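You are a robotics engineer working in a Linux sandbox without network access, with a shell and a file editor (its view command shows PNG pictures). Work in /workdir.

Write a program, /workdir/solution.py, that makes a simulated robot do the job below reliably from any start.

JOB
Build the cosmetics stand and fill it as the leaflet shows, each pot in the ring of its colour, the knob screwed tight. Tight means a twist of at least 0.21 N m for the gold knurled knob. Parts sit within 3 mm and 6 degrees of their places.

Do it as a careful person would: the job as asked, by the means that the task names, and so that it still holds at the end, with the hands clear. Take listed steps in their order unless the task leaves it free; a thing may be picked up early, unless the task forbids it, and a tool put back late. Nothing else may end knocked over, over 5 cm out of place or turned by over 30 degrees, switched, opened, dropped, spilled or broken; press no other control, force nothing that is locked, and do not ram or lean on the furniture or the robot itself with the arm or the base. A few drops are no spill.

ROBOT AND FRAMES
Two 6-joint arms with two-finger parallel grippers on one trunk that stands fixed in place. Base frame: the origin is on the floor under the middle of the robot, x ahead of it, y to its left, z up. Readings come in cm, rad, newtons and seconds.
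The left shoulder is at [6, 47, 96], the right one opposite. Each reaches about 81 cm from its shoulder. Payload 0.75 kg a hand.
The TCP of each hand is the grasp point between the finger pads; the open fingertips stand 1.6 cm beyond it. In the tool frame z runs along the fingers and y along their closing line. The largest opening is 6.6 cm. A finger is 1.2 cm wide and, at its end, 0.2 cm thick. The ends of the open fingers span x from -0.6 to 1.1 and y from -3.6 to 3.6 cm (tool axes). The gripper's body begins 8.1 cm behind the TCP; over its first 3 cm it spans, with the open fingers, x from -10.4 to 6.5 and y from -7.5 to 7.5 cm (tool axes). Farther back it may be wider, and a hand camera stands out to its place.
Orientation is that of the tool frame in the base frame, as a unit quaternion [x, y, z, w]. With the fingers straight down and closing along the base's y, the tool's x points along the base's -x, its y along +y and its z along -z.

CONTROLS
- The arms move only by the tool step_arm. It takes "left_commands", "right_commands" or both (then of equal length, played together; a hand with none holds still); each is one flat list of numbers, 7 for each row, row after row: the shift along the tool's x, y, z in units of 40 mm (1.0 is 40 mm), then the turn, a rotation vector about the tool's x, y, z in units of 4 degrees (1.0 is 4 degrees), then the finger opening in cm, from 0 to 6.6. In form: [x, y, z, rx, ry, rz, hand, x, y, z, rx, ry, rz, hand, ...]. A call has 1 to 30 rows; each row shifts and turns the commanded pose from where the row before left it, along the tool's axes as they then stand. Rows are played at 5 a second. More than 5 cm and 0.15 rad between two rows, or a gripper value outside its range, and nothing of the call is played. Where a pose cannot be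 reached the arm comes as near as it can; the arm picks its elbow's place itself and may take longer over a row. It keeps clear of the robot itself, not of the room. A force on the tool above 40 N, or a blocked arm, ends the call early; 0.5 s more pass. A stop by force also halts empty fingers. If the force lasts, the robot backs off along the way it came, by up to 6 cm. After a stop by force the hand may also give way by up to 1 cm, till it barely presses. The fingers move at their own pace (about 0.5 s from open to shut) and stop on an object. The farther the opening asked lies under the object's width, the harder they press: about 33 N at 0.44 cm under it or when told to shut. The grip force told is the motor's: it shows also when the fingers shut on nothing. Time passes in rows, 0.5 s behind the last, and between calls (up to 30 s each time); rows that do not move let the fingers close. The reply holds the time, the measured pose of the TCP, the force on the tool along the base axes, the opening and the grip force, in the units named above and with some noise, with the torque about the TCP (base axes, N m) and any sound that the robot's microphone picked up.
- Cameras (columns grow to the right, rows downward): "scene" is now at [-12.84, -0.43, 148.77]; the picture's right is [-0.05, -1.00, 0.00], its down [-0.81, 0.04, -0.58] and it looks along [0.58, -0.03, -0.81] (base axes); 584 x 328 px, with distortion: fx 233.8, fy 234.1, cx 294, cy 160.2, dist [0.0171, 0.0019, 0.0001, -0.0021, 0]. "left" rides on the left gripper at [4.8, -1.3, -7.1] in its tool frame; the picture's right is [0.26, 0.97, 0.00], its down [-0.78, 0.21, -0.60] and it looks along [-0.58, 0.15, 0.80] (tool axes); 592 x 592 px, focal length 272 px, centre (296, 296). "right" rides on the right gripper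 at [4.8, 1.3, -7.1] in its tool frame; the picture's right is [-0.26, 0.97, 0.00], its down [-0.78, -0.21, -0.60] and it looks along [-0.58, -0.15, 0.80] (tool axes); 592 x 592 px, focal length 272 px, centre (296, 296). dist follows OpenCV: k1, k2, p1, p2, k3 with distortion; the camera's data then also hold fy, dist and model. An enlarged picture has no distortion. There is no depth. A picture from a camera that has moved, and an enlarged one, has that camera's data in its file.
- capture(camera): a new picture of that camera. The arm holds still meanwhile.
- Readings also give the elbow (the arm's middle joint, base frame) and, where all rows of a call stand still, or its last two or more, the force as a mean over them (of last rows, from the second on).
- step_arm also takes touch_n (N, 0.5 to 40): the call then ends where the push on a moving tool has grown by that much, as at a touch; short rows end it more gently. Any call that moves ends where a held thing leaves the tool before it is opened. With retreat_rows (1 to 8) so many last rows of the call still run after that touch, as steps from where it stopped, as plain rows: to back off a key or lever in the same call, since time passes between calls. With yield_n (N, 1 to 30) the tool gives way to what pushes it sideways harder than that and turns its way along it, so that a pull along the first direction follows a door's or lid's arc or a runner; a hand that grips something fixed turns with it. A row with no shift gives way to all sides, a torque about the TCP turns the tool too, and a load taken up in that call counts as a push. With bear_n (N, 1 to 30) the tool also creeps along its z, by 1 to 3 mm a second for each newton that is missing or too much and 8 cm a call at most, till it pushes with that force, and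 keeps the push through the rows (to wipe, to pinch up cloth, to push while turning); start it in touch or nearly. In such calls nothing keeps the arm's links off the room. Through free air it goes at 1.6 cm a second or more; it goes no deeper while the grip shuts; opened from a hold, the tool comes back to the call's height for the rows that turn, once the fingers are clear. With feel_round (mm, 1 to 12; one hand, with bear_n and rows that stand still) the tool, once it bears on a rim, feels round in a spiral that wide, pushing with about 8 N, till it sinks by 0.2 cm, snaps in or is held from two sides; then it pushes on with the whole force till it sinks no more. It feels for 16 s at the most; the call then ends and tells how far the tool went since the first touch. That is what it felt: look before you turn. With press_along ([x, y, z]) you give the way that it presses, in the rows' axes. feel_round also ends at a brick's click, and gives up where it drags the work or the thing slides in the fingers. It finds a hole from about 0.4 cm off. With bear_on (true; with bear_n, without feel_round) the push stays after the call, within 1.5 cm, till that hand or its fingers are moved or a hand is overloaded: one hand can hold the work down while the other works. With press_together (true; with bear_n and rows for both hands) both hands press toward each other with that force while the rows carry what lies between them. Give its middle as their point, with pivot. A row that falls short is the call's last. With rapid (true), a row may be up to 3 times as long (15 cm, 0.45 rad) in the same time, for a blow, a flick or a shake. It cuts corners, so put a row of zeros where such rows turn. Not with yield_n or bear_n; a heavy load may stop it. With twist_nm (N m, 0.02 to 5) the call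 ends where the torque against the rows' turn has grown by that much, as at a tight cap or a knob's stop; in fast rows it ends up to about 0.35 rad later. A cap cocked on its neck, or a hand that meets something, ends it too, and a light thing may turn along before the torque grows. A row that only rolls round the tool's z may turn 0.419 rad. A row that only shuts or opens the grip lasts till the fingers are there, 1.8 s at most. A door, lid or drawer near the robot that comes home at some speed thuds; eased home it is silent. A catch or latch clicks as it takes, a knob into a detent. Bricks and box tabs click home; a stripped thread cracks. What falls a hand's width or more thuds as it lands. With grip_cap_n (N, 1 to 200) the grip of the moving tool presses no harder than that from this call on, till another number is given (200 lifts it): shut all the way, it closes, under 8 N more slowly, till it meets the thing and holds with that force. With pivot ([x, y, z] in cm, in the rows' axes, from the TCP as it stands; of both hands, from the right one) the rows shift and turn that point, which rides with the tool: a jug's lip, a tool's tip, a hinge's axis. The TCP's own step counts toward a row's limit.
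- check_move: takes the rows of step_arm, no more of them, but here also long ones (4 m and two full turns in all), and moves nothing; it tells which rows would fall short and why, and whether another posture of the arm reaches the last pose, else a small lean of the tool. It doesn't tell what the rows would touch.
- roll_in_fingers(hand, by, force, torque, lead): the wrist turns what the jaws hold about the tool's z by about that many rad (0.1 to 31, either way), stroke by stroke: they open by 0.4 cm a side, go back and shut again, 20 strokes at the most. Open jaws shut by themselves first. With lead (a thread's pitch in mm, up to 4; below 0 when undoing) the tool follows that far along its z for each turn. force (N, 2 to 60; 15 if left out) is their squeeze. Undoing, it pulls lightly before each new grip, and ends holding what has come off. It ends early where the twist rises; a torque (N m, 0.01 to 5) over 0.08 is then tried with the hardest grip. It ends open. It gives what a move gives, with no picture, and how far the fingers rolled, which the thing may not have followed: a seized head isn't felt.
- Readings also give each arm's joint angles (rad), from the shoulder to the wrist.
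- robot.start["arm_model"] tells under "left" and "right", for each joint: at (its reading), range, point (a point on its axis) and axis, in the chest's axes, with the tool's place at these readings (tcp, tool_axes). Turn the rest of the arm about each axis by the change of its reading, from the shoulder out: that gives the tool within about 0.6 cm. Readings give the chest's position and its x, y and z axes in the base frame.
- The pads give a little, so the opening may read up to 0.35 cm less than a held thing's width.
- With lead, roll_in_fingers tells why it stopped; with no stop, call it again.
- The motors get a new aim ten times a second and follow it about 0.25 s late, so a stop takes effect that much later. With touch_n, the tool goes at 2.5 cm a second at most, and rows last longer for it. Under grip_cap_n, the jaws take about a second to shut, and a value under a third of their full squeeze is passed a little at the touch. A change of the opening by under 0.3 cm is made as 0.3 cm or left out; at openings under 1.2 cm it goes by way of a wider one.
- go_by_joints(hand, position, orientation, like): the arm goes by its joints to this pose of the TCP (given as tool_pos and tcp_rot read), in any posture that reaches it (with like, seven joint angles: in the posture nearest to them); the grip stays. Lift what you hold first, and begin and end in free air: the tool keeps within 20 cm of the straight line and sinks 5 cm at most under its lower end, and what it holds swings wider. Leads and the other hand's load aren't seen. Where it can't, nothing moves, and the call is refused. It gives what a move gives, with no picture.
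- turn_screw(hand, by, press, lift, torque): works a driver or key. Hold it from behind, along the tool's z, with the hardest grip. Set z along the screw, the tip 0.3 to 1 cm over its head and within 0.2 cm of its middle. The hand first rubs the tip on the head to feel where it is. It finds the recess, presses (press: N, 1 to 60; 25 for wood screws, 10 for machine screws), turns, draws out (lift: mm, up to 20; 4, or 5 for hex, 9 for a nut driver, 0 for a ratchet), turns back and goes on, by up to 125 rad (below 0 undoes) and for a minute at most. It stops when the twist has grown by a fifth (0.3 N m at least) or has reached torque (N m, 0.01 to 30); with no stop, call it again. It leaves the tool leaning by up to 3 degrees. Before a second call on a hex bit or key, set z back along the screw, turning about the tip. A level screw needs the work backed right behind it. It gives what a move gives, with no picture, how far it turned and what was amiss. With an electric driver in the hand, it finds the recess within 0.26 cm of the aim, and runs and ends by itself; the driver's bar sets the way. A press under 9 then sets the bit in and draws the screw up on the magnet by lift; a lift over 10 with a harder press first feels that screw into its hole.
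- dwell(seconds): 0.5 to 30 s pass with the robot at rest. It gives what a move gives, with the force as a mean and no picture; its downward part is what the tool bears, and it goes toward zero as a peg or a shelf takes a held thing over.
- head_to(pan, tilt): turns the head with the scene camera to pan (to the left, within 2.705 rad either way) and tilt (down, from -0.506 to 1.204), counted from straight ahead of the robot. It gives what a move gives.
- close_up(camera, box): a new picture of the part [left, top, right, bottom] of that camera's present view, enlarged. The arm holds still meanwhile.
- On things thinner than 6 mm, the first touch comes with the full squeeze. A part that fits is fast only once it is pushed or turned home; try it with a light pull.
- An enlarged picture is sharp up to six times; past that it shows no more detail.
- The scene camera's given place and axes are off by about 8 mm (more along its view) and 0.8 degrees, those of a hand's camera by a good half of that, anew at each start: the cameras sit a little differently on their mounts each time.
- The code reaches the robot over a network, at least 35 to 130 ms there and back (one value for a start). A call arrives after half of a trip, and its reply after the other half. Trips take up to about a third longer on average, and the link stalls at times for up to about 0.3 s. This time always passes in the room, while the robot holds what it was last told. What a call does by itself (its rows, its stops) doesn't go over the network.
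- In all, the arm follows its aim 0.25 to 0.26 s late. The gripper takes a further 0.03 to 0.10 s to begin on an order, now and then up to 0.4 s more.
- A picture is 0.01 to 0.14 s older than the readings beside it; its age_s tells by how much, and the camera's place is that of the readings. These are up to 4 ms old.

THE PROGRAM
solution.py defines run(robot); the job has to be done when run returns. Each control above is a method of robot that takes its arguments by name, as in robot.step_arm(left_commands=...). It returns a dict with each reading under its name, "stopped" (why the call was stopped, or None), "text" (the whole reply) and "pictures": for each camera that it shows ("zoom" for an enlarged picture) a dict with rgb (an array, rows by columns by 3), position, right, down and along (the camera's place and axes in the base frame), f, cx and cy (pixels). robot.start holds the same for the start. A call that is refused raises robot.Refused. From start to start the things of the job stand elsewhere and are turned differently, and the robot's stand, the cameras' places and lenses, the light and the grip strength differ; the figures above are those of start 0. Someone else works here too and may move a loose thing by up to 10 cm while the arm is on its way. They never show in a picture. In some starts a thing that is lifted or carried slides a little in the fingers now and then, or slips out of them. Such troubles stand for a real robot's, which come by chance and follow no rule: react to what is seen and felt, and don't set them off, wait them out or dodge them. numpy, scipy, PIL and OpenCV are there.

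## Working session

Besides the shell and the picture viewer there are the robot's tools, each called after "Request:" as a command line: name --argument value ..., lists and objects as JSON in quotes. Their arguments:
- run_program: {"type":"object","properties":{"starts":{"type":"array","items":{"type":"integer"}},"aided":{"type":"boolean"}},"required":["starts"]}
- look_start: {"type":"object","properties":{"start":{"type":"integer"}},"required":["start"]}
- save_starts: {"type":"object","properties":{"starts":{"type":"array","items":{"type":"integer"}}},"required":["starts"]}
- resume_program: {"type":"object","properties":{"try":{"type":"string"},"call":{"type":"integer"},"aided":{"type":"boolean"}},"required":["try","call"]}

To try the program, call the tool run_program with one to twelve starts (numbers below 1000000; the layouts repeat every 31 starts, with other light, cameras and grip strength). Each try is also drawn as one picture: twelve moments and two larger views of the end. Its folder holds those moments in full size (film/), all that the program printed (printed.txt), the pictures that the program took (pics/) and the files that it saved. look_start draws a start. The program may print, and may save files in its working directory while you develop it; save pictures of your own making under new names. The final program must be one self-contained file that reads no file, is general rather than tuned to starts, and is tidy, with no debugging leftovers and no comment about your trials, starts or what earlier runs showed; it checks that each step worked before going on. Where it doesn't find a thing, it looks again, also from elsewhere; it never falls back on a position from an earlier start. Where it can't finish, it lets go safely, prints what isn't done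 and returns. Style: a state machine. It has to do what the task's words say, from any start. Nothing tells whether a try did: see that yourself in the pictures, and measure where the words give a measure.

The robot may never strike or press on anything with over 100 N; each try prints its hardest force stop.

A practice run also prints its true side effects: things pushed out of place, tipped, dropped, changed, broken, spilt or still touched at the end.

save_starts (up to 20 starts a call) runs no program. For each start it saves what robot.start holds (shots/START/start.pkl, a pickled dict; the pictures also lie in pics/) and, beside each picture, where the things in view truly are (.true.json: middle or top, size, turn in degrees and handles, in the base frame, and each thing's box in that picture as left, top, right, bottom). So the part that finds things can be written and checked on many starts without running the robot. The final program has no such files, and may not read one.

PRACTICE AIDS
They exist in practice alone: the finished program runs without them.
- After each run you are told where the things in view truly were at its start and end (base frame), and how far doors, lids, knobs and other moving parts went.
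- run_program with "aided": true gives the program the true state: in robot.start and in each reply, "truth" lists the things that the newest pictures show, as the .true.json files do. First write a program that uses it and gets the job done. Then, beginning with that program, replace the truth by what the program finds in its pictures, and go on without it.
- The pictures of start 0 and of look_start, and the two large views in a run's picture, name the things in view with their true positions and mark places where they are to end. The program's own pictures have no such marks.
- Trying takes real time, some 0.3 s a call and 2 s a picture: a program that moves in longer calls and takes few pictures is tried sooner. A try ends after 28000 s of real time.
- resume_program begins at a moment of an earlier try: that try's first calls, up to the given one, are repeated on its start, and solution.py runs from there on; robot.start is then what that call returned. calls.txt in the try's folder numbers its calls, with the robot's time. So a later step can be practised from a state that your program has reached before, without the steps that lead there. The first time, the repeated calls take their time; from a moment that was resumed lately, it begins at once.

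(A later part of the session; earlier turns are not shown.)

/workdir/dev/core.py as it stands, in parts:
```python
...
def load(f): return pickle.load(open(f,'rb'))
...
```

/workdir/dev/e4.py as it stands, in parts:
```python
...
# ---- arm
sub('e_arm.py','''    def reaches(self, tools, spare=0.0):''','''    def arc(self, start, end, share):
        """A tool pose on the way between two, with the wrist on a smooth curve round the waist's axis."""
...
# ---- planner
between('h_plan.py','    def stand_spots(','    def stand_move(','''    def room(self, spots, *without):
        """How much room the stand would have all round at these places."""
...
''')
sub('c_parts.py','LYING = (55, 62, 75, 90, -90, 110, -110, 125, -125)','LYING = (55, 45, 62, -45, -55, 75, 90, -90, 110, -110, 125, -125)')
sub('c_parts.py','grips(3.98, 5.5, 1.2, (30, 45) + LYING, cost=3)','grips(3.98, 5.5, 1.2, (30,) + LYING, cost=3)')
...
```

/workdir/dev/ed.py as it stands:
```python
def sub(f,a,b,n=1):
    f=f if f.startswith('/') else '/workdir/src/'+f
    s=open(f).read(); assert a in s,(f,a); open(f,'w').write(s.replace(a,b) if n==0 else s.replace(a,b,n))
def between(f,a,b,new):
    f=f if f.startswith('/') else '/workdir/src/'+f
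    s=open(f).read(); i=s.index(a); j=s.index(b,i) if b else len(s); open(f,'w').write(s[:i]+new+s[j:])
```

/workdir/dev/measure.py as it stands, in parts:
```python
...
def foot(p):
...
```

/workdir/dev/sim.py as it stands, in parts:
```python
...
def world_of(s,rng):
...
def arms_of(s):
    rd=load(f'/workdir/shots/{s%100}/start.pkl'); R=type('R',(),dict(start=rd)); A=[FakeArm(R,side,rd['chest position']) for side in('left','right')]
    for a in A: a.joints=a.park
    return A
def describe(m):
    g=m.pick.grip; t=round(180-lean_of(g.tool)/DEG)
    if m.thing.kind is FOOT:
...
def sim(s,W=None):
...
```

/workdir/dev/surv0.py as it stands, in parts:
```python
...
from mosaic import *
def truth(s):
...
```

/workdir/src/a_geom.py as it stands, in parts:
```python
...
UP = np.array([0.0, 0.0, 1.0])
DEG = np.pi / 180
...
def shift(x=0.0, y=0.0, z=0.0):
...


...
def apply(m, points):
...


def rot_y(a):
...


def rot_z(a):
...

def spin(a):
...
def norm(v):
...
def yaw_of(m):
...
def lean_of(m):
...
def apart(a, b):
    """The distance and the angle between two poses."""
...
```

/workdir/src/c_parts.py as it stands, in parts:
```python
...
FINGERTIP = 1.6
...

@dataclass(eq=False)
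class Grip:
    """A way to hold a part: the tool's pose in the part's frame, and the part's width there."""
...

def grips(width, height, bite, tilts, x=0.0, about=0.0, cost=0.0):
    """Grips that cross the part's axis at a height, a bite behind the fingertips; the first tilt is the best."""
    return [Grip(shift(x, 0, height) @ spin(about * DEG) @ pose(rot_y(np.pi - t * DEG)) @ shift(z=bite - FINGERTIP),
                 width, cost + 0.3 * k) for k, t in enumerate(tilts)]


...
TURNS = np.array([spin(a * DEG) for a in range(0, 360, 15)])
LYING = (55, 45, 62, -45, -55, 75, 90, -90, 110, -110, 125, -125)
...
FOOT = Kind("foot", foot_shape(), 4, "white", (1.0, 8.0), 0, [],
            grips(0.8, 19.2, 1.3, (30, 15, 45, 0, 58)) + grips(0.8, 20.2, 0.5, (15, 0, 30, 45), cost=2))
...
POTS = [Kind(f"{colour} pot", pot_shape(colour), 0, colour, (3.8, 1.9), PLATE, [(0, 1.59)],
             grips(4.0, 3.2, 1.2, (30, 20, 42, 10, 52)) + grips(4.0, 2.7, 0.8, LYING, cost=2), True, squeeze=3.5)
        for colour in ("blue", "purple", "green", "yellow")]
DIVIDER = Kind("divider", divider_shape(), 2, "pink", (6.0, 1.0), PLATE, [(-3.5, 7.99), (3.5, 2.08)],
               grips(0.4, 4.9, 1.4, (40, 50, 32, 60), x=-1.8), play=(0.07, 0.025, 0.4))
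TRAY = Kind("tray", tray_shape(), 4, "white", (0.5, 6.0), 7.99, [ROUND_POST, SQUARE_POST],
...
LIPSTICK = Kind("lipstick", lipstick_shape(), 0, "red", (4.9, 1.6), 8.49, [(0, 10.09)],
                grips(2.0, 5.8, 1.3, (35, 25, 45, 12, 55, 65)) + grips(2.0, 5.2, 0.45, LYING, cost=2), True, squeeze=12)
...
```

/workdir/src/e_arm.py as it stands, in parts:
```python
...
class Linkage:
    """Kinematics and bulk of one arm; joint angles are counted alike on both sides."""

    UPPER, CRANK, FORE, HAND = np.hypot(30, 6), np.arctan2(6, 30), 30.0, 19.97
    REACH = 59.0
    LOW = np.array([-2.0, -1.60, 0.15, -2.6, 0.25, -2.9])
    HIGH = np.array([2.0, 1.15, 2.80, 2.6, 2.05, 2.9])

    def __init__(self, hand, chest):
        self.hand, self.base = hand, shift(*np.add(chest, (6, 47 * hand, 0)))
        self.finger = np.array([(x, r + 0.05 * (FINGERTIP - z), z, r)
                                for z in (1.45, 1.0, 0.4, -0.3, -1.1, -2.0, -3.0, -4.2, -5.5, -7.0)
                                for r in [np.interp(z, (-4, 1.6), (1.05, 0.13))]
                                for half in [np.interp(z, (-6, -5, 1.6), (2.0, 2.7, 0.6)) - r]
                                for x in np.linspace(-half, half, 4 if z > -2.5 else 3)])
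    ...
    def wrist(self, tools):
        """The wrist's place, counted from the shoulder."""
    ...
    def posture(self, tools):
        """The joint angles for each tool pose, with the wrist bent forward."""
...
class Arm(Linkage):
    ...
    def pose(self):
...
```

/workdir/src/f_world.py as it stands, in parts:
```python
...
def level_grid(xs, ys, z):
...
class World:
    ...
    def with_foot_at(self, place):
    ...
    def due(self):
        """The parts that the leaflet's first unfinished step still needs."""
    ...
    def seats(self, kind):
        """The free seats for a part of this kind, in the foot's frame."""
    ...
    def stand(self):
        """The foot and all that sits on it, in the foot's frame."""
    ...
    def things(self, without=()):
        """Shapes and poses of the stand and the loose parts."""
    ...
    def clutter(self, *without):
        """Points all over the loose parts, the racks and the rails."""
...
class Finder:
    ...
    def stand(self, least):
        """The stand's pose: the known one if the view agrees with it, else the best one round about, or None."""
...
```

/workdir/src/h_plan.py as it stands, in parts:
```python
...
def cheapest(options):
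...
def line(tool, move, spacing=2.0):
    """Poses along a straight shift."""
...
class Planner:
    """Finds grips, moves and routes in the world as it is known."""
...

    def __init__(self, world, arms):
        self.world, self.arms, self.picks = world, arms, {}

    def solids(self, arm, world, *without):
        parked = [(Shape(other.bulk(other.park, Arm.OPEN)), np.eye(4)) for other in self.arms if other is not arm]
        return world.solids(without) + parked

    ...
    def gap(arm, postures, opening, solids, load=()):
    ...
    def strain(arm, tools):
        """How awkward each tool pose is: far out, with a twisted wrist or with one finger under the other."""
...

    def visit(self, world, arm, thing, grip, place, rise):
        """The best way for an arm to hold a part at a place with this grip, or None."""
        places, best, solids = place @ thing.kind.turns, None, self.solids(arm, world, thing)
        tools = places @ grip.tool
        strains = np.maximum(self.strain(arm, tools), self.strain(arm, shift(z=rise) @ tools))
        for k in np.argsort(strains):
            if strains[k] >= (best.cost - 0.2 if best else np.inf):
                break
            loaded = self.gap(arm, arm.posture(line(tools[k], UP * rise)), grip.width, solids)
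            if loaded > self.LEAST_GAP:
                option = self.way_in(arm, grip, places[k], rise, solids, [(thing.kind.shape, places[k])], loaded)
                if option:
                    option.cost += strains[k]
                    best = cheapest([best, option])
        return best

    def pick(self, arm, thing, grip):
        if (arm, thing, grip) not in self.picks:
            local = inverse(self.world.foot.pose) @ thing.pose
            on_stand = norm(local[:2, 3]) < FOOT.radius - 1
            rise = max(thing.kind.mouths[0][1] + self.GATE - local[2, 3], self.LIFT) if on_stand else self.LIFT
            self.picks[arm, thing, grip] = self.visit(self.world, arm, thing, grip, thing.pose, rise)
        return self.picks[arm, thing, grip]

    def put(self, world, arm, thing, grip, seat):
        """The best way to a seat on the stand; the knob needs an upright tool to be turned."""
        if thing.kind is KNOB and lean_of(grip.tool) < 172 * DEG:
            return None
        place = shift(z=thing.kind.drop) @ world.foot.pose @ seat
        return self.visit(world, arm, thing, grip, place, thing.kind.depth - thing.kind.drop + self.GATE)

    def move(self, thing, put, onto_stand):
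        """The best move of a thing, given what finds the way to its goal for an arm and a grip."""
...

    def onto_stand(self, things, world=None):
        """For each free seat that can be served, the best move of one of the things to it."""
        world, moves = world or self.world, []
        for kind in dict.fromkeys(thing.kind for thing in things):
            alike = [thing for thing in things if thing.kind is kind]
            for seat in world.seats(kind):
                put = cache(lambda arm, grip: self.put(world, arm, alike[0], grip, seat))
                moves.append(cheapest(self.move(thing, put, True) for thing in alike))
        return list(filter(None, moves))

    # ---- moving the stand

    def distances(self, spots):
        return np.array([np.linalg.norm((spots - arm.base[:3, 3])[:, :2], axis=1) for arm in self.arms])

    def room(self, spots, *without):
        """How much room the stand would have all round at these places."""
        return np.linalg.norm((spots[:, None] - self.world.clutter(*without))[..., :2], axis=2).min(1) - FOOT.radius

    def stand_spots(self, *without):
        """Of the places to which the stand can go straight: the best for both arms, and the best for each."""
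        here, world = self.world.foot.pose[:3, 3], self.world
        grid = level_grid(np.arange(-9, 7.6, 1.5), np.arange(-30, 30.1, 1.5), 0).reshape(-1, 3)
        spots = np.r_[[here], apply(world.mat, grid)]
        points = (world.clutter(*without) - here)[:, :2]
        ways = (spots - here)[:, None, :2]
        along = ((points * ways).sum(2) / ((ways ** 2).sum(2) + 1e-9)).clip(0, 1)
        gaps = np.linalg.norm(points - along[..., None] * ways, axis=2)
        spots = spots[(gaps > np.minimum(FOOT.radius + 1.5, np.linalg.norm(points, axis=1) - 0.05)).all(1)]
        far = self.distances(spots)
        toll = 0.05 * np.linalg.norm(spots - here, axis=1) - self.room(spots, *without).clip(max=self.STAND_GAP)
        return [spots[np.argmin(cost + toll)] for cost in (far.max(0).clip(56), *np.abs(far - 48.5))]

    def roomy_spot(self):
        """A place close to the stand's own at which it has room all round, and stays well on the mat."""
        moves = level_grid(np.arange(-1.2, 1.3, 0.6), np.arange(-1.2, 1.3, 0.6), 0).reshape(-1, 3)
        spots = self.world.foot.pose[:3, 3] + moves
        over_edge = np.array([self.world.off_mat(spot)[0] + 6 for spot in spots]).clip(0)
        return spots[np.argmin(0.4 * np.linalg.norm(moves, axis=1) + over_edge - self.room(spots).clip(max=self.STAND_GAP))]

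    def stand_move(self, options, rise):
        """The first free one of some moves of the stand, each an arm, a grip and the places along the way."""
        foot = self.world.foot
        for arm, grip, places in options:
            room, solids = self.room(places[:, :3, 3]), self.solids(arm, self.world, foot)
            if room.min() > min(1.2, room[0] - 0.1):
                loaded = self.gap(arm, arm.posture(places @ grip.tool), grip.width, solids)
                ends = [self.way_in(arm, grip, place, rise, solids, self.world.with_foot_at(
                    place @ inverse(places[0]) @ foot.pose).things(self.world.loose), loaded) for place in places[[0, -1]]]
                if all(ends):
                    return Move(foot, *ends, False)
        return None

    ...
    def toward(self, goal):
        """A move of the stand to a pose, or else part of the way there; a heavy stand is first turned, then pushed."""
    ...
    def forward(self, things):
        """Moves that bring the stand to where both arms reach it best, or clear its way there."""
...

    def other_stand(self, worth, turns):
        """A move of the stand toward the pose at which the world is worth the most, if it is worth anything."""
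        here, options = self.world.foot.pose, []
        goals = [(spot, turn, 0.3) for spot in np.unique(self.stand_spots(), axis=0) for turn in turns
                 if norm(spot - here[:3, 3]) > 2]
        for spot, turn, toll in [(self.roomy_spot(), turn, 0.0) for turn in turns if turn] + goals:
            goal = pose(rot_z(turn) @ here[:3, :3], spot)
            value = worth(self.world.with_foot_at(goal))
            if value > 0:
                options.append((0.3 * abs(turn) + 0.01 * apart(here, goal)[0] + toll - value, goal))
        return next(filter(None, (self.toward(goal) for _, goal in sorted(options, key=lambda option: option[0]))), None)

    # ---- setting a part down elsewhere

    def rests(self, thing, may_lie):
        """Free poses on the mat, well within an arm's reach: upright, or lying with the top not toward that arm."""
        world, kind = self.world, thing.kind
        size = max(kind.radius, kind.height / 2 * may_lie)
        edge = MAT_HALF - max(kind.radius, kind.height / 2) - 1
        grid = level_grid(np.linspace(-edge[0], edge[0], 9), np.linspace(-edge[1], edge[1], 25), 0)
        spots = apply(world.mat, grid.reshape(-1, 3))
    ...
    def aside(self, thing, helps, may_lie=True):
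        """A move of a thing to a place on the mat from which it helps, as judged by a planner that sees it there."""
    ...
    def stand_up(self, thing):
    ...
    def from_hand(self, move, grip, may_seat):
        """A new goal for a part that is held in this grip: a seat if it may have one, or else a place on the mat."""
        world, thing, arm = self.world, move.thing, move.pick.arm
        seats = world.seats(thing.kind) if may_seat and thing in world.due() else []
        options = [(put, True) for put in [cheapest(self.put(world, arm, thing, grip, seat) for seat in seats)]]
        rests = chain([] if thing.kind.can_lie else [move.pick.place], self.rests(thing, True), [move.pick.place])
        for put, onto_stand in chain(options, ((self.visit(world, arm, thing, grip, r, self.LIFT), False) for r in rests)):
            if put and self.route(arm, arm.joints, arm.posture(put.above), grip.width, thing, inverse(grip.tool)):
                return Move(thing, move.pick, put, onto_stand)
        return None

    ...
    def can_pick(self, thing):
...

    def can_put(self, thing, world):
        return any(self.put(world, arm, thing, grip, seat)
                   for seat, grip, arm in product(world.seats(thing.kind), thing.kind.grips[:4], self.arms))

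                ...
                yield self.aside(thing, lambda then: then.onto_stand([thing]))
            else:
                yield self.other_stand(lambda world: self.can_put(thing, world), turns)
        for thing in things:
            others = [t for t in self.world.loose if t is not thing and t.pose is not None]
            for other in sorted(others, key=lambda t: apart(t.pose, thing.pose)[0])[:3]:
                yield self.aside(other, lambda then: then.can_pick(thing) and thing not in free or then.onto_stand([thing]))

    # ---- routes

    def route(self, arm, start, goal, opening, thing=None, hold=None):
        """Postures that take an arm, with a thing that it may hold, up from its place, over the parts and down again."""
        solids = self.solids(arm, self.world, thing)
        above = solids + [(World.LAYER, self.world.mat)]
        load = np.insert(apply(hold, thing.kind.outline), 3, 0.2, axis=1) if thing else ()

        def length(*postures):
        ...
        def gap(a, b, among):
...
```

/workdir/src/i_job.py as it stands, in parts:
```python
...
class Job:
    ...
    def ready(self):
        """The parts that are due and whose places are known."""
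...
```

```bash
cd /workdir/dev && cat > e5.py <<'E'
from ed import *
between('c_parts.py','def grips(','@dataclass(eq=False)\nclass Kind','''def grips(width, height, bite, tilts, x=0.0, about=0.0, roll=0.0, cost=0.0):
    """Grips that cross the part's axis at a height, a bite behind the fingertips; the first tilt is the best."""
    return [Grip(shift(x, 0, height) @ spin(about * DEG) @ pose(rot_y(np.pi - t * DEG)) @ spin(roll * DEG)
                 @ shift(z=bite - FINGERTIP), width, cost + 0.3 * k) for k, t in enumerate(tilts)]


''')
sub('c_parts.py','''+ grips(4.0, 2.7, 0.8, LYING, cost=2), True, squeeze=3.5)''','''+ grips(4.0, 2.7, 0.8, LYING, cost=2)
             + [grips(4.2, 2.1, 0.8, (90,), roll=roll, cost=6)[0] for roll in (90, -90)], True, squeeze=3.5)''')
sub('h_plan.py','''    def __init__(self, world, arms):
        self.world, self.arms, self.picks = world, arms, {}
''','''    def __init__(self, world, arms, picks=None):
        self.world, self.arms, self.picks = world, arms, {} if picks is None else picks
''')
between('h_plan.py','    def onto_stand(self','    # ---- moving the stand','''    def onto_stand(self, things):
        """For each free seat that can be served, the best move of one of the things to it."""
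        moves = []
        for kind in dict.fromkeys(thing.kind for thing in things):
            alike = [thing for thing in things if thing.kind is kind]
            for seat in self.world.seats(kind):
                put = cache(lambda arm, grip: self.put(arm, alike[0], grip, seat))
                moves.append(cheapest(self.move(thing, put, True) for thing in alike))
        return list(filter(None, moves))

''')
sub('h_plan.py','def put(self, world, arm, thing, grip, seat):','def put(self, arm, thing, grip, seat):')
sub('h_plan.py','''@ world.foot.pose @ seat
        return self.visit(world, arm,''','''@ self.world.foot.pose @ seat
        return self.visit(arm,''')
sub('h_plan.py','def visit(self, world, arm,','def visit(self, arm,')
sub('h_plan.py','self.solids(arm, world, thing)','self.solids(arm, thing)')
sub('h_plan.py','self.visit(self.world, arm,','self.visit(arm,',0)
sub('h_plan.py','self.visit(world, arm,','self.visit(arm,',0)
sub('h_plan.py','self.put(world, arm, thing, grip, seat) for seat in seats','self.put(arm, thing, grip, seat) for seat in seats')
sub('h_plan.py','self.solids(arm, self.world, ','self.solids(arm, ',0)
sub('h_plan.py','''def solids(self, arm, world, *without):''','''def solids(self, arm, *without):''')
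sub('h_plan.py','return world.solids(without) + parked','return self.world.solids(without) + parked')
between('h_plan.py','    def stand_spots(self','    def roomy_spot','''    def open_spots(self, *without):
        """The places to which the stand can go straight, and what speaks against each."""
        here, world = self.world.foot.pose[:3, 3], self.world
        grid = level_grid(np.arange(-9, 7.6, 1.5), np.arange(-30, 30.1, 1.5), 0).reshape(-1, 3)
        spots = np.r_[[here], apply(world.mat, grid)]
        points = (world.clutter(*without) - here)[:, :2]
        ways = (spots - here)[:, None, :2]
        along = ((points * ways).sum(2) / ((ways ** 2).sum(2) + 1e-9)).clip(0, 1)
        gaps = np.linalg.norm(points - along[..., None] * ways, axis=2)
        spots = spots[(gaps > np.minimum(FOOT.radius + 1.5, np.linalg.norm(points, axis=1) - 0.05)).all(1)]
        return spots, 0.05 * np.linalg.norm(spots - here, axis=1) - self.room(spots, *without).clip(max=self.STAND_GAP)

    def stand_spots(self, *without):
        """Of the open places for the stand: the best for both arms, and the best for each."""
        spots, toll = self.open_spots(*without)
        far = self.distances(spots)
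        return [spots[np.argmin(cost + toll)] for cost in (far.max(0).clip(56), *np.abs(far - 48.5))]

    def side_spots(self):
        """The open places that lie nearest to some points all round the stand."""
        spots, toll = self.open_spots()
        around = self.world.foot.pose[:3, 3] + [turn[:3, 0] * radius for turn in TURNS[::3] for radius in (4, 9)]
        return [spots[np.argmin(np.linalg.norm(spots - point, axis=1) + toll)] for point in around]

''')
between('h_plan.py','    def other_stand(self','    # ---- setting a part','''    def other_stand(self, worth, spots, turns=(0,)):
        """A move of the stand toward the pose that is worth the most to a planner that sees it there, if anything."""
        here, options = self.world.foot.pose, []
        places = [(spot, turns, 0.3) for spot in np.unique(spots, axis=0) if norm(spot - here[:3, 3]) > 2]
        for spot, angles, toll in [(self.roomy_spot(), list(filter(None, turns)), 0.0)] + places:
            picks = {}
            for turn in angles:
                goal = pose(rot_z(turn) @ here[:3, :3], spot)
                value = worth(Planner(self.world.with_foot_at(goal), self.arms, picks))
                if value > 0:
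                    options.append((0.3 * abs(turn) + 0.01 * apart(here, goal)[0] + toll - value, goal))
        return next(filter(None, (self.toward(goal) for _, goal in sorted(options, key=lambda option: option[0]))), None)

''')
between('h_plan.py','    def can_put(self','    # ---- routes','''    def can_put(self, thing):
        return any(self.put(arm, thing, grip, seat)
                   for seat, grip, arm in product(self.world.seats(thing.kind), thing.kind.grips[:4], self.arms))

    def merit(self, things):
        return sum(1 - 0.08 * move.cost for move in self.onto_stand(things))

    def next_moves(self, things):
        """Moves that bring one of the things nearer to its seat, the better ones first; None for those that fail."""
        if self.world.is_light:
            yield from self.forward(things)
        yield from sorted(self.onto_stand(things), key=lambda move: move.cost)
        free, spots = [thing for thing in things if self.can_pick(thing)], self.stand_spots()
        standing = [thing for thing in free if lean_of(thing.pose) < 1]
        turns = np.arange(-150, 181, 30) * DEG if things[0].kind.folds or things[0].kind in (*POTS, LIPSTICK) else [0]
        if standing:
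            yield self.other_stand(lambda then: then.merit(standing), spots, turns)
        for thing in free:
            if thing not in standing:
                yield self.stand_up(thing)
                yield self.aside(thing, lambda then: then.onto_stand([thing]) or then.stand_up(thing))
            if self.can_put(thing):
                yield self.aside(thing, lambda then: then.onto_stand([thing]))
            else:
                yield self.other_stand(lambda then: then.can_put(thing), spots, turns)
        for thing in things:
            others = [t for t in self.world.loose if t is not thing and t.pose is not None]
            for other in sorted(others, key=lambda t: apart(t.pose, thing.pose)[0])[:3]:
                yield self.aside(other, lambda then: then.can_pick(thing) and thing not in free or then.onto_stand([thing]))
        yield self.other_stand(lambda then: sum(map(then.can_pick, things)) - len(free) + then.merit(things), self.side_spots())

''')
E
python3 e5.py && grep -n "world, " ../src/h_plan.py | head -20; (python3 sim.py 13 15 > /tmp/s1.txt 2>&1 & python3 sim.py 19 0 > /tmp/s2.txt 2>&1; wait; cat /tmp/s1.txt /tmp/s2.txt)
```

```text
57:    def __init__(self, world, arms, picks=None):
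58:        self.world, self.arms, self.picks = world, arms, {} if picks is None else picks
268:        world, kind = self.world, thing.kind
296:                helped = helps(Planner(self.world, self.arms))
307:        world, thing, arm = self.world, move.thing, move.pick.arm
13 6s(route 1) 12 HAULl30(46,3 +0) col:l57/2.5 yel:l30/1.7 gre:l42/2.0 HAULl30(43,1 +0) pur:r30/0.6 blu:r30/1.7 div:r40/1.7 div:r40/1.8 HAULl30(43,1 -97) div:r40/2.2 STUCK [('divider', [60.0, -3.0, 75.0], 0)]
15 27s(route 2) 25 HAULl30(37,5 +0) col:r57/4.5 yel:l30/1.1 HAULr30(35,1 +0) pur:r30/1.8 HAULl30(35,1 -30)[9s] gre:r30/3.5 ASIDE-blu:r90/7.0 blu:r52/4.2 div:r32/3.0 HAULl30(35,1 +30) div:r32/2.2 div:r32/3.0 HAULl15(35,1 +90) div:r32/3.0 tra:l35/4.5 lip:r25/0.8 lip:r35/1.0 lip:r35/1.2 lip:r35/3.5 spa:l35/0.9 dis:l20/4.1 was:l20/3.6 PUSHr40(32,4 +0) kno:l0/1.1
19 20s(route 1) 24 HAULl30(39,0 +0) col:l57/2.4 gre:r30/1.7 blu:r30/1.9 yel:l30/2.0 HAULl30(39,1 -60) pur:r20/3.3 div:r40/1.9 div:r32/2.1 HAULr30(39,1 +97) div:r32/2.3 PUSHl40(39,-1 +0) HAULl30(39,0 +30) div:r32/2.8 tra:l35/4.5 lip:l35/0.6 lip:l35/0.7 lip:r35/0.8 lip:r55/7.4 spa:l35/1.2 dis:l28/4.1 was:l20/3.7 PUSHr40(37,8 +0) kno:l0/1.0
0 22s(route 2) 25 col:r65/3.8 yel:r30/0.1 HAULl45(42,-2 +0) pur:r30/1.7 blu:r30/1.8 HAULr30(42,-3 -60)[5s] gre:r30/2.9 div:r32/2.0 div:r32/3.9 ASIDE-lip:r25/0.4 HAULr30(42,-3 +97) HAULr30(42,-3 +30) div:r32/1.9 div:r40/2.1 tra:l35/4.4 lip:r35/0.7 lip:r35/1.1 lip:r35/1.5 lip:r35/3.4 spa:r35/0.8 dis:l28/4.5 was:l30/4.7 PUSHl40(44,-14 +0) ASIDE-kno:r30/2.5 kno:r0/0.5
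```

```bash
cd /workdir/dev && cat > p8.py <<'E'
from sim import *
s=int(sys.argv[1]); W=sim(s); A=arms_of(s); P=Planner(W,A); ready=W.due(); th=ready[0]
here=W.foot.pose
print('mat',W.mat[:2,3],yaw_of(W.mat)/DEG,'foot',here[:3,3].round(1),yaw_of(here)/DEG)
for t in W.loose: print(t.kind.name,t.pose[:3,3].round(1))
for g in th.kind.grips:
    for a in A:
        tools=th.pose@th.kind.turns@g.tool
        st=np.maximum(P.strain(a,tools),P.strain(a,shift(z=4)@tools)); k=st.argmin()
        print(a.side,round(180-lean_of(g.tool)/DEG),st.round(1),np.linalg.norm(a.wrist(tools),axis=1).round(1),a.posture(tools[k]).round(2),P.gap(a,a.posture(line(tools[k],UP*4)),g.width,P.solids(a,th)), P.gap(a,a.posture(line(tools[k],UP*4)),g.width,P.solids(a,th,W.foot)))
for sp in P.side_spots():
    Q=Planner(W.with_foot_at(pose(here[:3,:3],sp)),A); print(sp.round(1),Q.can_pick(th),Q.merit([th]))
E
python3 p8.py 13
```

```text
13 7s(route 1) 12 HAULl30(46,3 +0) col:l57/2.5 yel:l30/1.7 gre:l42/2.0 HAULl30(43,1 +0) pur:r30/0.6 blu:r30/1.7 div:r40/1.7 div:r40/1.8 HAULl30(43,1 -97) div:r40/2.2 STUCK [('divider', [60.0, -3.0, 75.0], 0)]
mat [51.9 11.7] 0.0 foot [42.9  1.2 75. ] -99.49999999999999
divider [60.5 -3.3 75. ]
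tray [67.8 43.5 75. ]
lipstick [ 39.2 -21.   75. ]
lipstick [ 57.4 -30.1  74. ]
lipstick [ 53.3 -23.5  75. ]
lipstick [ 65.1 -33.1  74. ]
spacer [62.7 -0.4 75. ]
dish [40.9 46.7 75. ]
washer [49.7 27.7 75.7]
knob [38.9 21.7 75. ]
left 40 [inf inf] [64.1 85.6] [-0.9   1.38  0.2   0.58  1.15 -1.03] -2.832109751091176 2.706567773004185
right 40 [inf inf] [59.1 81.9] [ 0.83  1.16  0.65 -0.64  0.93  1.12] 0.620559681459814 2.0913447377072685
left 50 [inf inf] [62.7 87.7] [-0.93  1.42  0.2   0.78  1.06 -1.17] -1.756580114704989 2.2870112675223764
right 50 [inf inf] [57.5 84.1] [ 0.86  1.11  0.84 -0.95  0.8   1.42] -0.27403771699688195 2.2552896395582196
left 32 [inf inf] [65.5 83.8] [-0.87  1.36  0.2   0.44  1.24 -0.95] -2.0811969213688744 3.0
right 32 [inf inf] [60.6 80. ] [ 0.81  1.36  0.2  -0.42  1.21  0.88] 1.9878276214552542 1.9878276214552542
left 60 [inf inf] [61.7 89.5] [-0.96  1.47  0.2   1.01  1.   -1.33] -1.6217513250166162 2.3523241179568495
right 60 [inf inf] [56.5 86. ] [ 0.89  1.11  0.94 -1.29  0.78  1.75] -0.6013716846163215 2.3832523354279855
[45.9  1.2 75. ] False 0
[47.4  4.2 75. ] False 0
[45.9  4.2 75. ] False 0
[48.9  7.2 75. ] False 0
[42.9  5.7 75. ] False 0
[42.9  8.7 75. ] False 0
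[42.9  4.2 75. ] False 0
[42.9  7.2 75. ] False 0
[42.9  1.2 75. ] False 0
[42.9  1.2 75. ] False 0
[42.9 -1.8 75. ] False 0
[42.9 -4.8 75. ] False 0
[42.9 -3.3 75. ] False 0
[42.9 -7.8 75. ] False 0
[44.4 -1.8 75. ] False 0
[45.9 -6.3 75. ] False 0
```

```bash
cd /workdir/dev && python3 - <<'E'
from sim import *
rd=load('/workdir/shots/0/start.pkl')
am=rd['arm_model']['right']
print(am.keys() if isinstance(am,dict) else am)
for j in am['joints']: print(j['at'],j['range'])
for s in range(20):
    W=world_of(s,np.random.default_rng(0)); A=arms_of(s)
    d=[t for t in W.parts if t.kind is DIVIDER][0]
    print(s,W.mat[:2,3].round(1),round(yaw_of(W.mat)/DEG,1),'foot',W.foot.pose[:2,3].round(1),'div0',d.pose[:2,3].round(1),[min(np.linalg.norm(a.wrist(d.pose@DIVIDER.grips[3].tool)).round(1) for a in A)], rd['chest position'])
E
```

```text
dict_keys(['at', 'range', 'point', 'axis', 'slides', 'tcp', 'tool_axes'])Traceback (most recent call last):
  File "<stdin>", line 5, in <module>
KeyError: 'joints'
```

```bash
cd /workdir/dev && python3 - <<'E'
from sim import *
rd=load('/workdir/shots/0/start.pkl')
am=rd['arm_model']['right']
print(am['range'])
for s in range(20):
    W=world_of(s,np.random.default_rng(0)); A=arms_of(s)
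    d=[t for t in W.parts if t.kind is DIVIDER][0]
    print(s,W.mat[:2,3].round(1),round(yaw_of(W.mat)/DEG,1),'foot',W.foot.pose[:2,3].round(1),'div0',d.pose[:2,3].round(1),[min(np.linalg.norm(a.wrist(d.pose@DIVIDER.grips[3].tool)).round(1) for a in A)])
E
```

```text
[[-3.05433, 3.05433], [-1.81514, 1.22173], [0.0, 0.0], [0.03491, 3.10669], [-3.05433, 3.05433], [-1.8326, 2.19911], [-3.05433, 3.05433]]
0 [51.4  0.8] 0.0 foot [53.   0.8] div0 [ 60.  -14.2] [np.float64(48.2)]
1 [46.4 10.8] 0.0 foot [49.5  9.1] div0 [55.  -4.2] [np.float64(52.4)]
2 [46.4  5.8] 0.0 foot [51.2  2.1] div0 [55.  -9.2] [np.float64(48.5)]
3 [36.4  5.8] 0.0 foot [38.   5.8] div0 [45.  -9.2] [np.float64(43.1)]
4 [46.4  5.8] 0.0 foot [48.   5.8] div0 [55.  -9.2] [np.float64(48.5)]
5 [51.4  0.8] 0.0 foot [47.4  0.7] div0 [ 60.  -14.2] [np.float64(48.2)]
6 [46.4  5.8] 0.0 foot [48.   5.8] div0 [55.  -9.2] [np.float64(48.5)]
7 [41.4  0.8] 0.0 foot [43.   0.8] div0 [ 50.  -14.2] [np.float64(41.5)]
8 [56.4  5.8] 0.0 foot [58.   5.8] div0 [65.  -9.2] [np.float64(55.2)]
9 [42.5 12.3] 0.0 foot [44.  12.3] div0 [51.1 -2.7] [np.float64(51.6)]
10 [56.4  5.8] 0.0 foot [58.   5.8] div0 [65.  -9.2] [np.float64(55.2)]
11 [51.4  0.8] 0.0 foot [53.   0.8] div0 [ 60.  -14.2] [np.float64(48.1)]
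12 [46.4  0.8] 0.0 foot [44.2  2.4] div0 [ 55.  -14.2] [np.float64(44.7)]
13 [51.9 11.7] 0.0 foot [51.8 13.8] div0 [60.5 -3.3] [np.float64(56.5)]
14 [47.1  1.6] -1.0 foot [48.7  1.6] div0 [ 55.4 -13.5] [np.float64(45.7)]
15 [41.2  6.6] -1.0 foot [37.6  7.8] div0 [49.5 -8.5] [np.float64(46.2)]
16 [46.4  0.8] 0.0 foot [48.   0.8] div0 [ 55.  -14.2] [np.float64(44.7)]
17 [51.4  0.8] 0.0 foot [53.2 -1.3] div0 [ 60.  -14.2] [np.float64(48.1)]
18 [50.1  7. ] 1.9 foot [51.8  7.1] div0 [59.2 -7.7] [np.float64(51.8)]
19 [46.4 10.8] 0.0 foot [48.  10.8] div0 [55.  -4.2] [np.float64(52.5)]
```

```bash
cd /workdir/dev && python3 - <<'E'
from ed import *
sub('e_arm.py','[2.0, 1.15, 2.80','[2.0, 1.20, 2.80')
sub('c_parts.py','''grips(0.4, 4.9, 1.4, (40, 50, 32, 60), x=-1.8), play=''','''grips(0.4, 4.9, 1.4, (40, 50, 32, 60), x=-1.8) + grips(0.4, 5.1, 1.2, (40, 50, 60), x=-2.7, cost=2),
               play=''')
E
(python3 sim.py 13 1 3 5 7 9 11 17 109 209 309 115 215 315 > /tmp/s1.txt 2>&1 & python3 sim.py 2 4 6 8 10 12 14 16 18 102 202 302 104 204 304 > /tmp/s2.txt 2>&1; wait; cat /tmp/s1.txt /tmp/s2.txt)
```

```text
13 24s(route 1) 25 HAULl30(46,3 +0) col:l57/2.5 yel:l30/1.7 gre:l42/2.0 HAULl30(43,1 +0) pur:r30/0.6 blu:r30/1.7 div:r40/1.7 div:r40/1.8 HAULl30(43,1 -97) div:r40/2.2 PUSHr30(43,4 +0) HAULl30(43,4 -60) div:r40/4.6 tra:l35/4.1 lip:r35/0.3 lip:r35/0.9 lip:r35/1.3 HAULl30(43,4 +60)[4s] lip:r35/1.7 spa:r55/5.0 dis:l20/4.1 was:l20/3.5 PUSHl40(43,-15 +0) STUCK [('knob', [39.0, 22.0, 75.0], 0)]
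1 24s(route 1) 25 col:l57/2.8 HAULl30(37,0 +0) yel:r30/0.9 gre:r30/1.7 blu:r30/1.8 HAULr30(37,1 -30) pur:r42/4.5 HAULr30(37,1 +30) div:r40/1.8 div:r40/2.1 HAULr30(37,1 -120) HAULr30(37,1 -30) div:r40/2.2 ASIDE-lip:r55/3.9 div:r32/2.1 tra:l35/3.9 lip:l35/0.1 lip:r35/0.6 lip:l35/0.6 lip:l35/1.9 spa:l35/1.3 dis:l20/4.1 was:l20/3.6 PUSHr40(37,8 +0) kno:l0/1.0
3 33s(route 2) 24 HAULl30(36,1 +0) col:r57/2.4 blu:r30/1.5 pur:r30/2.1 yel:r42/2.5 HAULl15(36,2 -60)[11s] gre:r30/2.3 div:r40/2.0 div:r40/2.3 HAULr30(36,2 +120) HAULl30(36,3 +30) div:r32/2.3 ASIDE-lip:l45/4.4 div:r32/2.4 tra:l35/4.5 lip:l25/0.8 lip:r35/1.1 lip:r35/1.4 lip:r25/4.1 spa:l35/1.2 dis:l20/4.1 was:l10/3.4 PUSHr40(35,7 +0) kno:l0/0.5
5 23s(route 1) 25 col:l57/2.7 yel:r30/0.1 ASIDE-kno:l0/0.5 HAULl30(42,-1 +0) pur:r30/1.7 blu:r30/3.0 HAULr30(42,-1 -60)[6s] gre:r30/3.3 div:r32/1.8 div:r40/2.1 HAULr30(42,-1 +97) div:r32/1.7 HAULl30(42,-1 +30) div:r40/2.4 tra:l35/4.4 lip:r35/0.5 lip:r35/1.1 lip:r35/1.5 lip:r35/3.8 spa:r35/0.3 dis:l28/4.2 was:l20/4.0 PUSHl40(44,-17 +0) ASIDE-kno:l0/1.0 kno:r0/1.1
7 32s(route 1) 24 HAULr30(37,-1 +0) col:l57/2.5 blu:r30/1.8 yel:l30/1.8 pur:r30/1.8 HAULr30(37,-1 -60)[10s] gre:r30/2.1 div:r40/2.1 div:r32/2.3 HAULl30(37,-1 +97) div:r32/2.2 HAULl30(37,-1 +30) div:r40/2.7 tra:l35/4.5 lip:r35/1.0 lip:r35/1.2 lip:r35/1.6 lip:r35/2.2 spa:l35/1.2 dis:l28/4.2 was:l20/3.5 PUSHl40(35,-8 +0) ASIDE-kno:r30/2.3 kno:r0/0.4
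9 18s(route 1) 24 HAULl30(41,8 +0) col:l57/2.6 pur:r30/1.8 ASIDE-spa:l25/1.3 HAULl30(35,0 +0) gre:r30/1.8 yel:l30/1.8 blu:r30/1.9 div:r40/2.2 div:r32/2.5 HAULl15(35,0 -60) div:r40/2.1 PUSHr30(36,9 +0) div:l40/3.0 tra:l28/4.5 lip:l35/0.7 lip:r35/1.0 lip:r90/6.3 ASIDE-lip:r90/6.3 lip:l110/8.2 spa:l35/1.3 dis:l20/4.1 was:l10/3.3 kno:l0/0.4
11 24s(route 1) 28 HAULl45(47,1 +0) col:l57/3.9 ASIDE-kno:l0/0.5 HAULl30(42,1 +0) blu:r30/1.3 yel:r30/1.4 gre:r20/2.8 HAULl30(42,1 -60)[4s] pur:r30/3.3 div:r32/1.8 div:r40/2.2 HAULl30(42,1 +98) div:r32/3.1 ASIDE-lip:r55/3.8 HAULr30(42,1 +60) div:r32/2.0 tra:l28/4.0 lip:l35/0.8 lip:r35/0.9 lip:r35/1.1 HAULr30(42,1 -60) lip:r35/1.7 spa:l35/1.0 dis:l28/4.1 was:l20/3.8 PUSHl40(44,-17 +0) ASIDE-kno:r42/3.4 kno:r0/0.2
17 17s(route 1) 23 HAULr45(42,-2 +0) col:l57/2.4 gre:r30/1.6 pur:r30/1.7 yel:l30/2.0 blu:r30/2.2 div:r40/1.8 div:r32/2.0 HAULl45(42,-3 -97) div:r32/1.9 HAULr30(42,-3 -30) div:r40/2.7 tra:l28/4.0 lip:r35/1.0 lip:r35/1.1 lip:r35/1.6 lip:r35/2.3 spa:l35/1.1 dis:l28/4.6 was:l30/4.7 PUSHl40(44,-17 +0) ASIDE-kno:r30/2.5 kno:r0/0.2
109 20s(route 1) 24 HAULl30(41,8 +0) col:l57/2.6 pur:l30/1.8 ASIDE-spa:l25/1.3 HAULl30(35,0 +0) gre:r30/1.8 blu:r30/1.9 yel:l30/1.9 div:r40/2.2 div:r32/2.5 HAULl15(35,0 -60) div:r40/2.1 PUSHr30(36,9 +0) div:l40/3.0 tra:l28/4.5 lip:l35/0.7 lip:r35/1.0 lip:r55/5.1 ASIDE-lip:r75/7.7 lip:l35/0.7 spa:l35/1.3 dis:l20/4.1 was:l10/3.3 kno:l0/0.4
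209 24s(route 1) 25 HAULl30(41,8 +0) col:l57/2.6 pur:r30/1.0 ASIDE-spa:l25/1.3 HAULl30(35,0 +0) blu:r30/1.9 yel:r42/3.7 HAULl15(35,0 -60)[5s] gre:r30/1.9 div:r40/1.9 div:r32/2.2 HAULl30(35,0 +30) PUSHr30(36,9 +0) div:l40/2.6 HAULl15(37,9 +30) div:r40/2.7 tra:l35/4.7 lip:l35/0.3 lip:r35/1.0 lip:r45/4.6 lip:r90/6.3 spa:l35/1.3 dis:l20/4.1 was:l10/3.3 kno:l0/0.4
309 21s(route 1) 24 HAULl30(41,8 +0) col:l57/2.6 pur:l30/1.9 ASIDE-spa:l25/1.3 HAULl30(35,0 +0) gre:r30/1.8 yel:l30/1.8 blu:r30/1.9 div:r40/2.2 div:r32/2.5 HAULl15(35,0 -60) div:r40/2.1 PUSHr30(36,9 +0) div:l40/3.0 tra:l28/4.5 lip:l35/0.7 lip:r35/1.0 lip:r55/5.1 ASIDE-lip:r90/6.7 lip:l110/8.2 spa:l35/1.3 dis:l20/4.1 was:l10/3.3 kno:l0/0.4
115 26s(route 1) 25 HAULl30(37,5 +0) col:r57/4.5 yel:r30/1.5 HAULr30(35,1 +0) gre:r30/2.1 HAULl30(35,1 -30)[8s] pur:r30/3.6 ASIDE-blu:r90/9.3 blu:r52/3.3 div:r32/3.0 HAULl30(35,1 +30) div:r32/2.2 div:r32/3.0 HAULl15(35,1 +90) div:r32/3.0 tra:l35/4.5 lip:r25/0.8 lip:r35/1.0 lip:r35/1.2 lip:r35/3.5 spa:l35/0.9 dis:l20/4.1 was:l20/3.6 PUSHr40(32,4 +0) kno:l0/1.1
215 26s(route 1) 25 HAULl30(37,5 +0) col:r57/4.5 yel:r30/1.5 HAULr30(35,1 +0) gre:r30/1.6 HAULl30(35,1 -30)[8s] pur:r30/3.6 ASIDE-blu:r55/11.5 blu:l30/1.7 div:r32/3.0 HAULl30(35,1 +30) div:r32/2.2 div:r32/3.0 HAULl15(35,1 +90) div:r32/3.0 tra:l35/4.5 lip:r25/0.8 lip:r35/1.0 lip:r35/1.2 lip:r35/3.5 spa:l35/0.9 dis:l20/4.1 was:l20/3.6 PUSHr40(32,4 +0) kno:l0/1.1
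315 14s(route 1) 23 HAULl30(37,5 +0) col:r57/4.5 yel:l30/1.0 HAULr30(35,1 +0) pur:r30/1.7 gre:r30/1.7 blu:r52/2.9 div:r32/2.2 div:r32/2.3 HAULr30(35,1 -120) div:r32/3.8 HAULr30(35,1 +30) div:r32/2.9 tra:l35/4.5 lip:r25/0.8 lip:r35/1.0 lip:r35/1.2 lip:r35/3.5 spa:l35/0.9 dis:l20/4.1 was:l20/3.6 PUSHr40(32,4 +0) kno:l0/1.1
2 28s(route 2) 26 HAULl30(43,1 +0) col:l57/2.4 yel:l30/1.5 HAULl30(37,-0 +0) blu:r30/1.8 pur:r30/1.8 ASIDE-gre:r42/3.7 HAULr30(37,-0 -60)[7s] gre:r30/2.2 div:r40/1.8 div:r32/2.1 HAULl30(37,-0 +120) div:r32/3.0 HAULl30(37,-0 -30) div:r32/2.1 tra:l35/3.8 lip:r35/0.7 lip:r35/1.2 lip:r35/1.5 lip:r75/9.8 spa:l35/1.2 dis:l28/4.1 was:l20/3.5 PUSHl40(37,-11 +0) ASIDE-kno:r42/3.1 kno:r0/0.3
4 29s(route 1) 25 HAULl30(40,3 +0) col:l57/2.5 yel:r30/1.9 HAULr30(37,-0 +0) pur:r30/1.7 blu:r30/1.8 HAULr15(37,-1 -60)[8s] gre:r30/2.1 div:r40/1.9 div:r32/2.1 HAULl30(37,-1 +120) div:r32/3.0 HAULl30(37,-1 -30) div:r32/2.1 tra:l35/4.0 lip:r35/0.7 lip:r25/0.8 lip:r35/1.2 lip:r55/8.6 spa:r35/1.0 dis:l28/4.1 was:l20/3.6 PUSHl40(39,-11 +0) ASIDE-kno:r42/3.1 kno:r0/0.4
6 21s(route 2) 24 HAULl30(37,-2 +0) col:l57/2.6 yel:r30/1.1 blu:r30/1.6 pur:r30/1.9 ASIDE-gre:r52/3.5 gre:l30/1.7 div:r40/1.9 div:r40/2.1 HAULr30(37,-2 -150) div:r40/2.0 div:r32/2.2 tra:l35/3.8 lip:r35/0.8 lip:r35/1.2 lip:r35/1.5 ASIDE-lip:r90/6.2 lip:r62/8.0 spa:l35/1.1 dis:l28/4.1 was:l20/3.7 PUSHl40(39,-11 +0) ASIDE-kno:r42/3.1 kno:r0/0.4
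8 21s(route 1) 26 HAULl45(52,-0 +0) col:l57/2.8 yel:r30/3.1 HAULr45(47,-0 +0) blu:r30/0.3 gre:r30/1.8 HAULr45(47,-0 -90)[5s] pur:r30/2.2 div:r40/1.6 div:r40/1.7 HAULr45(47,-0 +90) div:r40/1.9 HAULl45(47,-0 +90) div:r40/2.4 tra:l35/5.3 lip:r35/0.2 lip:r35/0.6 lip:r35/1.1 lip:l45/2.3 spa:l45/1.6 dis:l28/4.8 was:l30/4.9 PUSHl40(48,-16 +0) PUSHr30(49,-24 +0) ASIDE-kno:l30/2.4 kno:r0/0.6
10 27s(route 2) 29 HAULl45(52,-0 +0) col:l57/2.8 yel:r30/2.8 HAULr45(47,-0 +0) blu:r30/1.7 ASIDE-pur:r90/6.9 pur:r62/4.7 ASIDE-gre:r30/6.7 HAULr45(47,-0 -90)[5s] gre:r30/2.0 div:r40/1.6 div:r40/1.7 HAULr45(47,-0 +90) div:r40/1.9 HAULl45(47,-0 +90) div:r40/2.4 tra:l35/5.0 lip:r35/0.6 lip:r35/0.6 lip:r35/1.1 HAULl45(47,-0 -60) lip:r35/2.0 spa:r45/1.6 dis:l28/4.8 was:l30/4.9 PUSHl40(48,-16 +0) PUSHr30(49,-24 +0) ASIDE-kno:l30/2.4 kno:r0/0.6
12 24s(route 1) 27 HAULl30(42,-1 +0) col:l57/2.3 yel:r30/1.3 ASIDE-kno:l0/0.5 HAULr30(37,-1 +0) blu:r30/1.7 gre:r30/2.0 HAULr30(37,-1 -60)[7s] pur:r30/2.3 div:r32/2.1 div:r32/2.3 HAULl30(37,-1 +120) div:r40/3.8 ASIDE-lip:r55/4.0 HAULr30(37,-1 -30) div:r32/2.1 tra:l35/3.8 lip:l35/0.3 lip:r25/0.9 lip:r35/1.1 lip:r35/3.4 spa:r35/0.5 dis:l28/4.1 was:l20/3.5 PUSHl40(39,-11 +0) ASIDE-kno:r42/3.1 kno:r0/0.3
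14 17s(route 1) 24 col:l57/2.4 HAULl30(38,-1 +0) gre:r30/1.7 pur:r30/1.8 blu:r42/2.1 HAULr30(38,-1 -60) yel:r30/1.8 div:r40/1.9 div:r32/2.1 HAULl30(38,-2 +97) div:r32/2.1 HAULr30(38,-2 +30) div:r32/3.2 tra:l28/4.0 lip:r35/1.0 lip:r35/1.2 lip:r35/1.6 lip:r35/2.1 spa:l35/1.0 dis:l28/4.1 was:l20/3.8 PUSHl30(39,-12 +0) ASIDE-kno:r30/2.4 kno:r0/0.3
16 26s(route 1) 24 col:l57/2.4 HAULl30(39,-1 +0) yel:l30/0.6 gre:r30/1.8 pur:r30/3.7 HAULr30(40,-2 -60)[8s] blu:r30/2.3 div:r40/1.9 div:r32/2.1 HAULr30(40,-2 +97) div:r32/2.0 HAULr30(40,-2 +30) div:r40/2.4 tra:l35/4.4 lip:r35/1.1 lip:r35/1.1 lip:r35/1.6 lip:r35/2.4 spa:l35/0.4 dis:l28/4.1 was:l20/3.9 PUSHl40(39,-11 +0) ASIDE-kno:r30/2.2 kno:r0/0.3
18 22s(route 1) 26 HAULl30(47,1 +0) col:l57/2.6 yel:r30/0.8 HAULl30(41,1 +0) pur:r30/1.6 blu:r30/1.7 HAULr30(41,1 -60)[6s] gre:r30/3.3 div:r32/1.8 div:r32/2.9 HAULr30(41,1 +97) div:r32/3.1 ASIDE-lip:r55/3.9 HAULr30(41,1 +30) div:r40/2.5 tra:l35/4.4 lip:r35/0.1 lip:l35/1.0 lip:r35/1.1 lip:r35/3.8 spa:l35/0.5 dis:l28/4.1 was:l20/3.8 PUSHl40(42,-14 +0) ASIDE-kno:r42/3.3 kno:r0/0.3
102 16s(route 1) 24 HAULl30(43,1 +0) col:l57/2.4 yel:l30/2.0 HAULl30(37,-0 +0) pur:r30/1.8 blu:r30/1.8 gre:r62/6.2 div:r40/1.9 div:r40/2.1 HAULl30(37,-0 -120) HAULl30(37,-0 -30) div:r40/2.0 div:r32/2.1 tra:l35/3.8 lip:r35/0.7 lip:r35/1.2 lip:r35/1.5 lip:r55/9.2 spa:l35/1.2 dis:l28/4.1 was:l20/3.5 PUSHl40(37,-11 +0) ASIDE-kno:r42/3.1 kno:r0/0.3
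202 24s(route 1) 25 HAULl30(43,1 +0) col:l57/2.4 yel:l30/1.5 HAULl30(37,-0 +0) pur:r30/1.8 gre:r42/2.5 HAULr30(37,-0 -60)[6s] blu:r30/2.3 div:r40/1.8 div:r32/2.1 HAULl30(37,-0 +120) div:r32/3.0 HAULl30(37,-0 -30) div:r32/2.1 tra:l35/3.8 lip:r35/0.7 lip:r35/1.2 lip:r35/1.5 lip:r75/9.4 spa:l35/1.2 dis:l28/4.1 was:l20/3.5 PUSHl40(37,-11 +0) ASIDE-kno:r42/3.1 kno:r0/0.3
302 37s(route 2) 28 HAULl30(43,1 +0) col:l57/2.4 yel:r30/1.8 HAULl30(37,-0 +0) pur:r30/1.8 HAULr30(37,-0 -60)[7s] blu:r30/2.3 ASIDE-gre:r90/4.5 ASIDE-gre:r62/7.8 HAULr30(37,-0 +30)[6s] gre:r30/3.4 div:r32/2.9 HAULr30(37,-0 -30) div:r40/1.9 div:r32/2.1 HAULr30(37,-0 -90) div:r40/2.1 tra:l35/3.8 lip:r35/0.7 lip:r35/1.2 lip:r35/1.5 lip:r55/8.3 spa:l35/1.2 dis:l28/4.1 was:l20/3.5 PUSHl40(37,-11 +0) ASIDE-kno:r42/3.1 kno:r0/0.3
104 20s(route 1) 24 HAULl30(40,3 +0) col:l57/2.5 yel:l42/2.6 HAULr30(37,-0 +0) pur:r30/1.7 blu:r30/1.8 gre:r30/1.8 div:r40/1.9 div:r40/2.1 HAULr30(37,-1 -120) HAULl30(37,-1 -30) div:r40/2.0 div:r32/2.1 tra:l35/4.0 lip:r35/0.7 lip:r25/0.8 lip:r35/1.2 lip:r55/8.0 spa:r35/1.0 dis:l28/4.1 was:l20/3.6 PUSHl40(39,-11 +0) ASIDE-kno:r42/3.1 kno:r0/0.4
204 26s(route 1) 25 HAULl30(40,3 +0) col:l57/2.5 yel:r30/1.1 HAULr30(37,-0 +0) pur:r30/1.7 blu:r30/1.8 HAULr15(37,-1 -60)[7s] gre:r30/2.1 div:r40/1.9 div:r32/2.1 HAULl30(37,-1 +120) div:r32/3.0 HAULl30(37,-1 -30) div:r32/2.1 tra:l35/4.0 lip:r35/0.7 lip:r25/0.8 lip:r35/1.2 lip:r55/8.0 spa:r35/1.0 dis:l28/4.1 was:l20/3.6 PUSHl40(39,-11 +0) ASIDE-kno:r42/3.1 kno:r0/0.4
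304 26s(route 1) 26 HAULl30(40,3 +0) col:l57/2.5 yel:r30/1.1 HAULr30(37,-0 +0) pur:r30/1.7 blu:r30/1.8 HAULr15(37,-1 -60)[7s] gre:r30/2.1 div:r40/1.9 div:r32/2.1 HAULl30(37,-1 +120) div:r32/3.0 HAULl30(37,-1 -30) div:r32/2.1 tra:l35/4.0 lip:r35/0.7 lip:r25/0.8 lip:r35/1.2 ASIDE-lip:r90/6.1 lip:r62/8.5 spa:r35/1.0 dis:l28/4.1 was:l20/3.6 PUSHl40(39,-11 +0) ASIDE-kno:r42/3.1 kno:r0/0.4
```

```bash
cd /workdir/dev && cat > p8.py <<'E'
from sim import *
s=int(sys.argv[1]); W=sim(s); A=arms_of(s); P=Planner(W,A); ready=W.due(); th=ready[0]; start=th.pose
for r in P.rests(th,False):
    th.pose=start
    m=P.move(th,lambda arm,grip:P.visit(arm,th,grip,r,4),False)
    th.pose=r; Q=Planner(W,A)
    print(r[:3,3].round(0),P.distances(r[None,:3,3]).round(0).ravel(),m and describe(m),[bool(Q.pick(a,th,th.kind.grips[0])) for a in A],'->',[describe(x) for x in Q.onto_stand([th])])
E
python3 p8.py 13 | cut -c1-200
```

```text
13 19s(route 1) 25 HAULl30(46,3 +0) col:l57/2.5 yel:l30/1.7 gre:l42/2.0 HAULl30(43,1 +0) pur:r30/0.6 blu:r30/1.7 div:r40/1.7 div:r40/1.8 HAULl30(43,1 -97) div:r40/2.2 PUSHr30(43,4 +0) HAULl30(43,4 -60
[39. 12. 75.] [48. 67.] ASIDE-kno:l0/0.5 [True, False] -> []
[45. 18. 75.] [49. 76.] ASIDE-kno:l0/0.5 [True, False] -> []
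[39.  9. 75.] [51. 65.] ASIDE-kno:l0/0.5 [True, False] -> []
[39.  3. 75.] [55. 60.] ASIDE-kno:l0/0.8 [True, False] -> []
[42. 36. 75.] [38. 91.] ASIDE-kno:l0/0.5 [True, False] -> []
[39. 27. 75.] [39. 81.] ASIDE-kno:l0/0.5 [True, False] -> []
[ 58. -25.  75.] [89. 57.] None [False, True] -> ['kno:r0/1.0']
[39.  3. 75.] [55. 60.] ASIDE-kno:l0/0.8 [True, False] -> []
[39.  3. 75.] [55. 60.] ASIDE-kno:l0/0.8 [True, False] -> []
[45.  3. 75.] [59. 63.] ASIDE-kno:l30/2.3 [False, False] -> []
[ 58. -25.  75.] [89. 57.] None [False, True] -> ['kno:r0/1.0']
[39.  3. 75.] [55. 60.] ASIDE-kno:l0/0.8 [True, False] -> []
```

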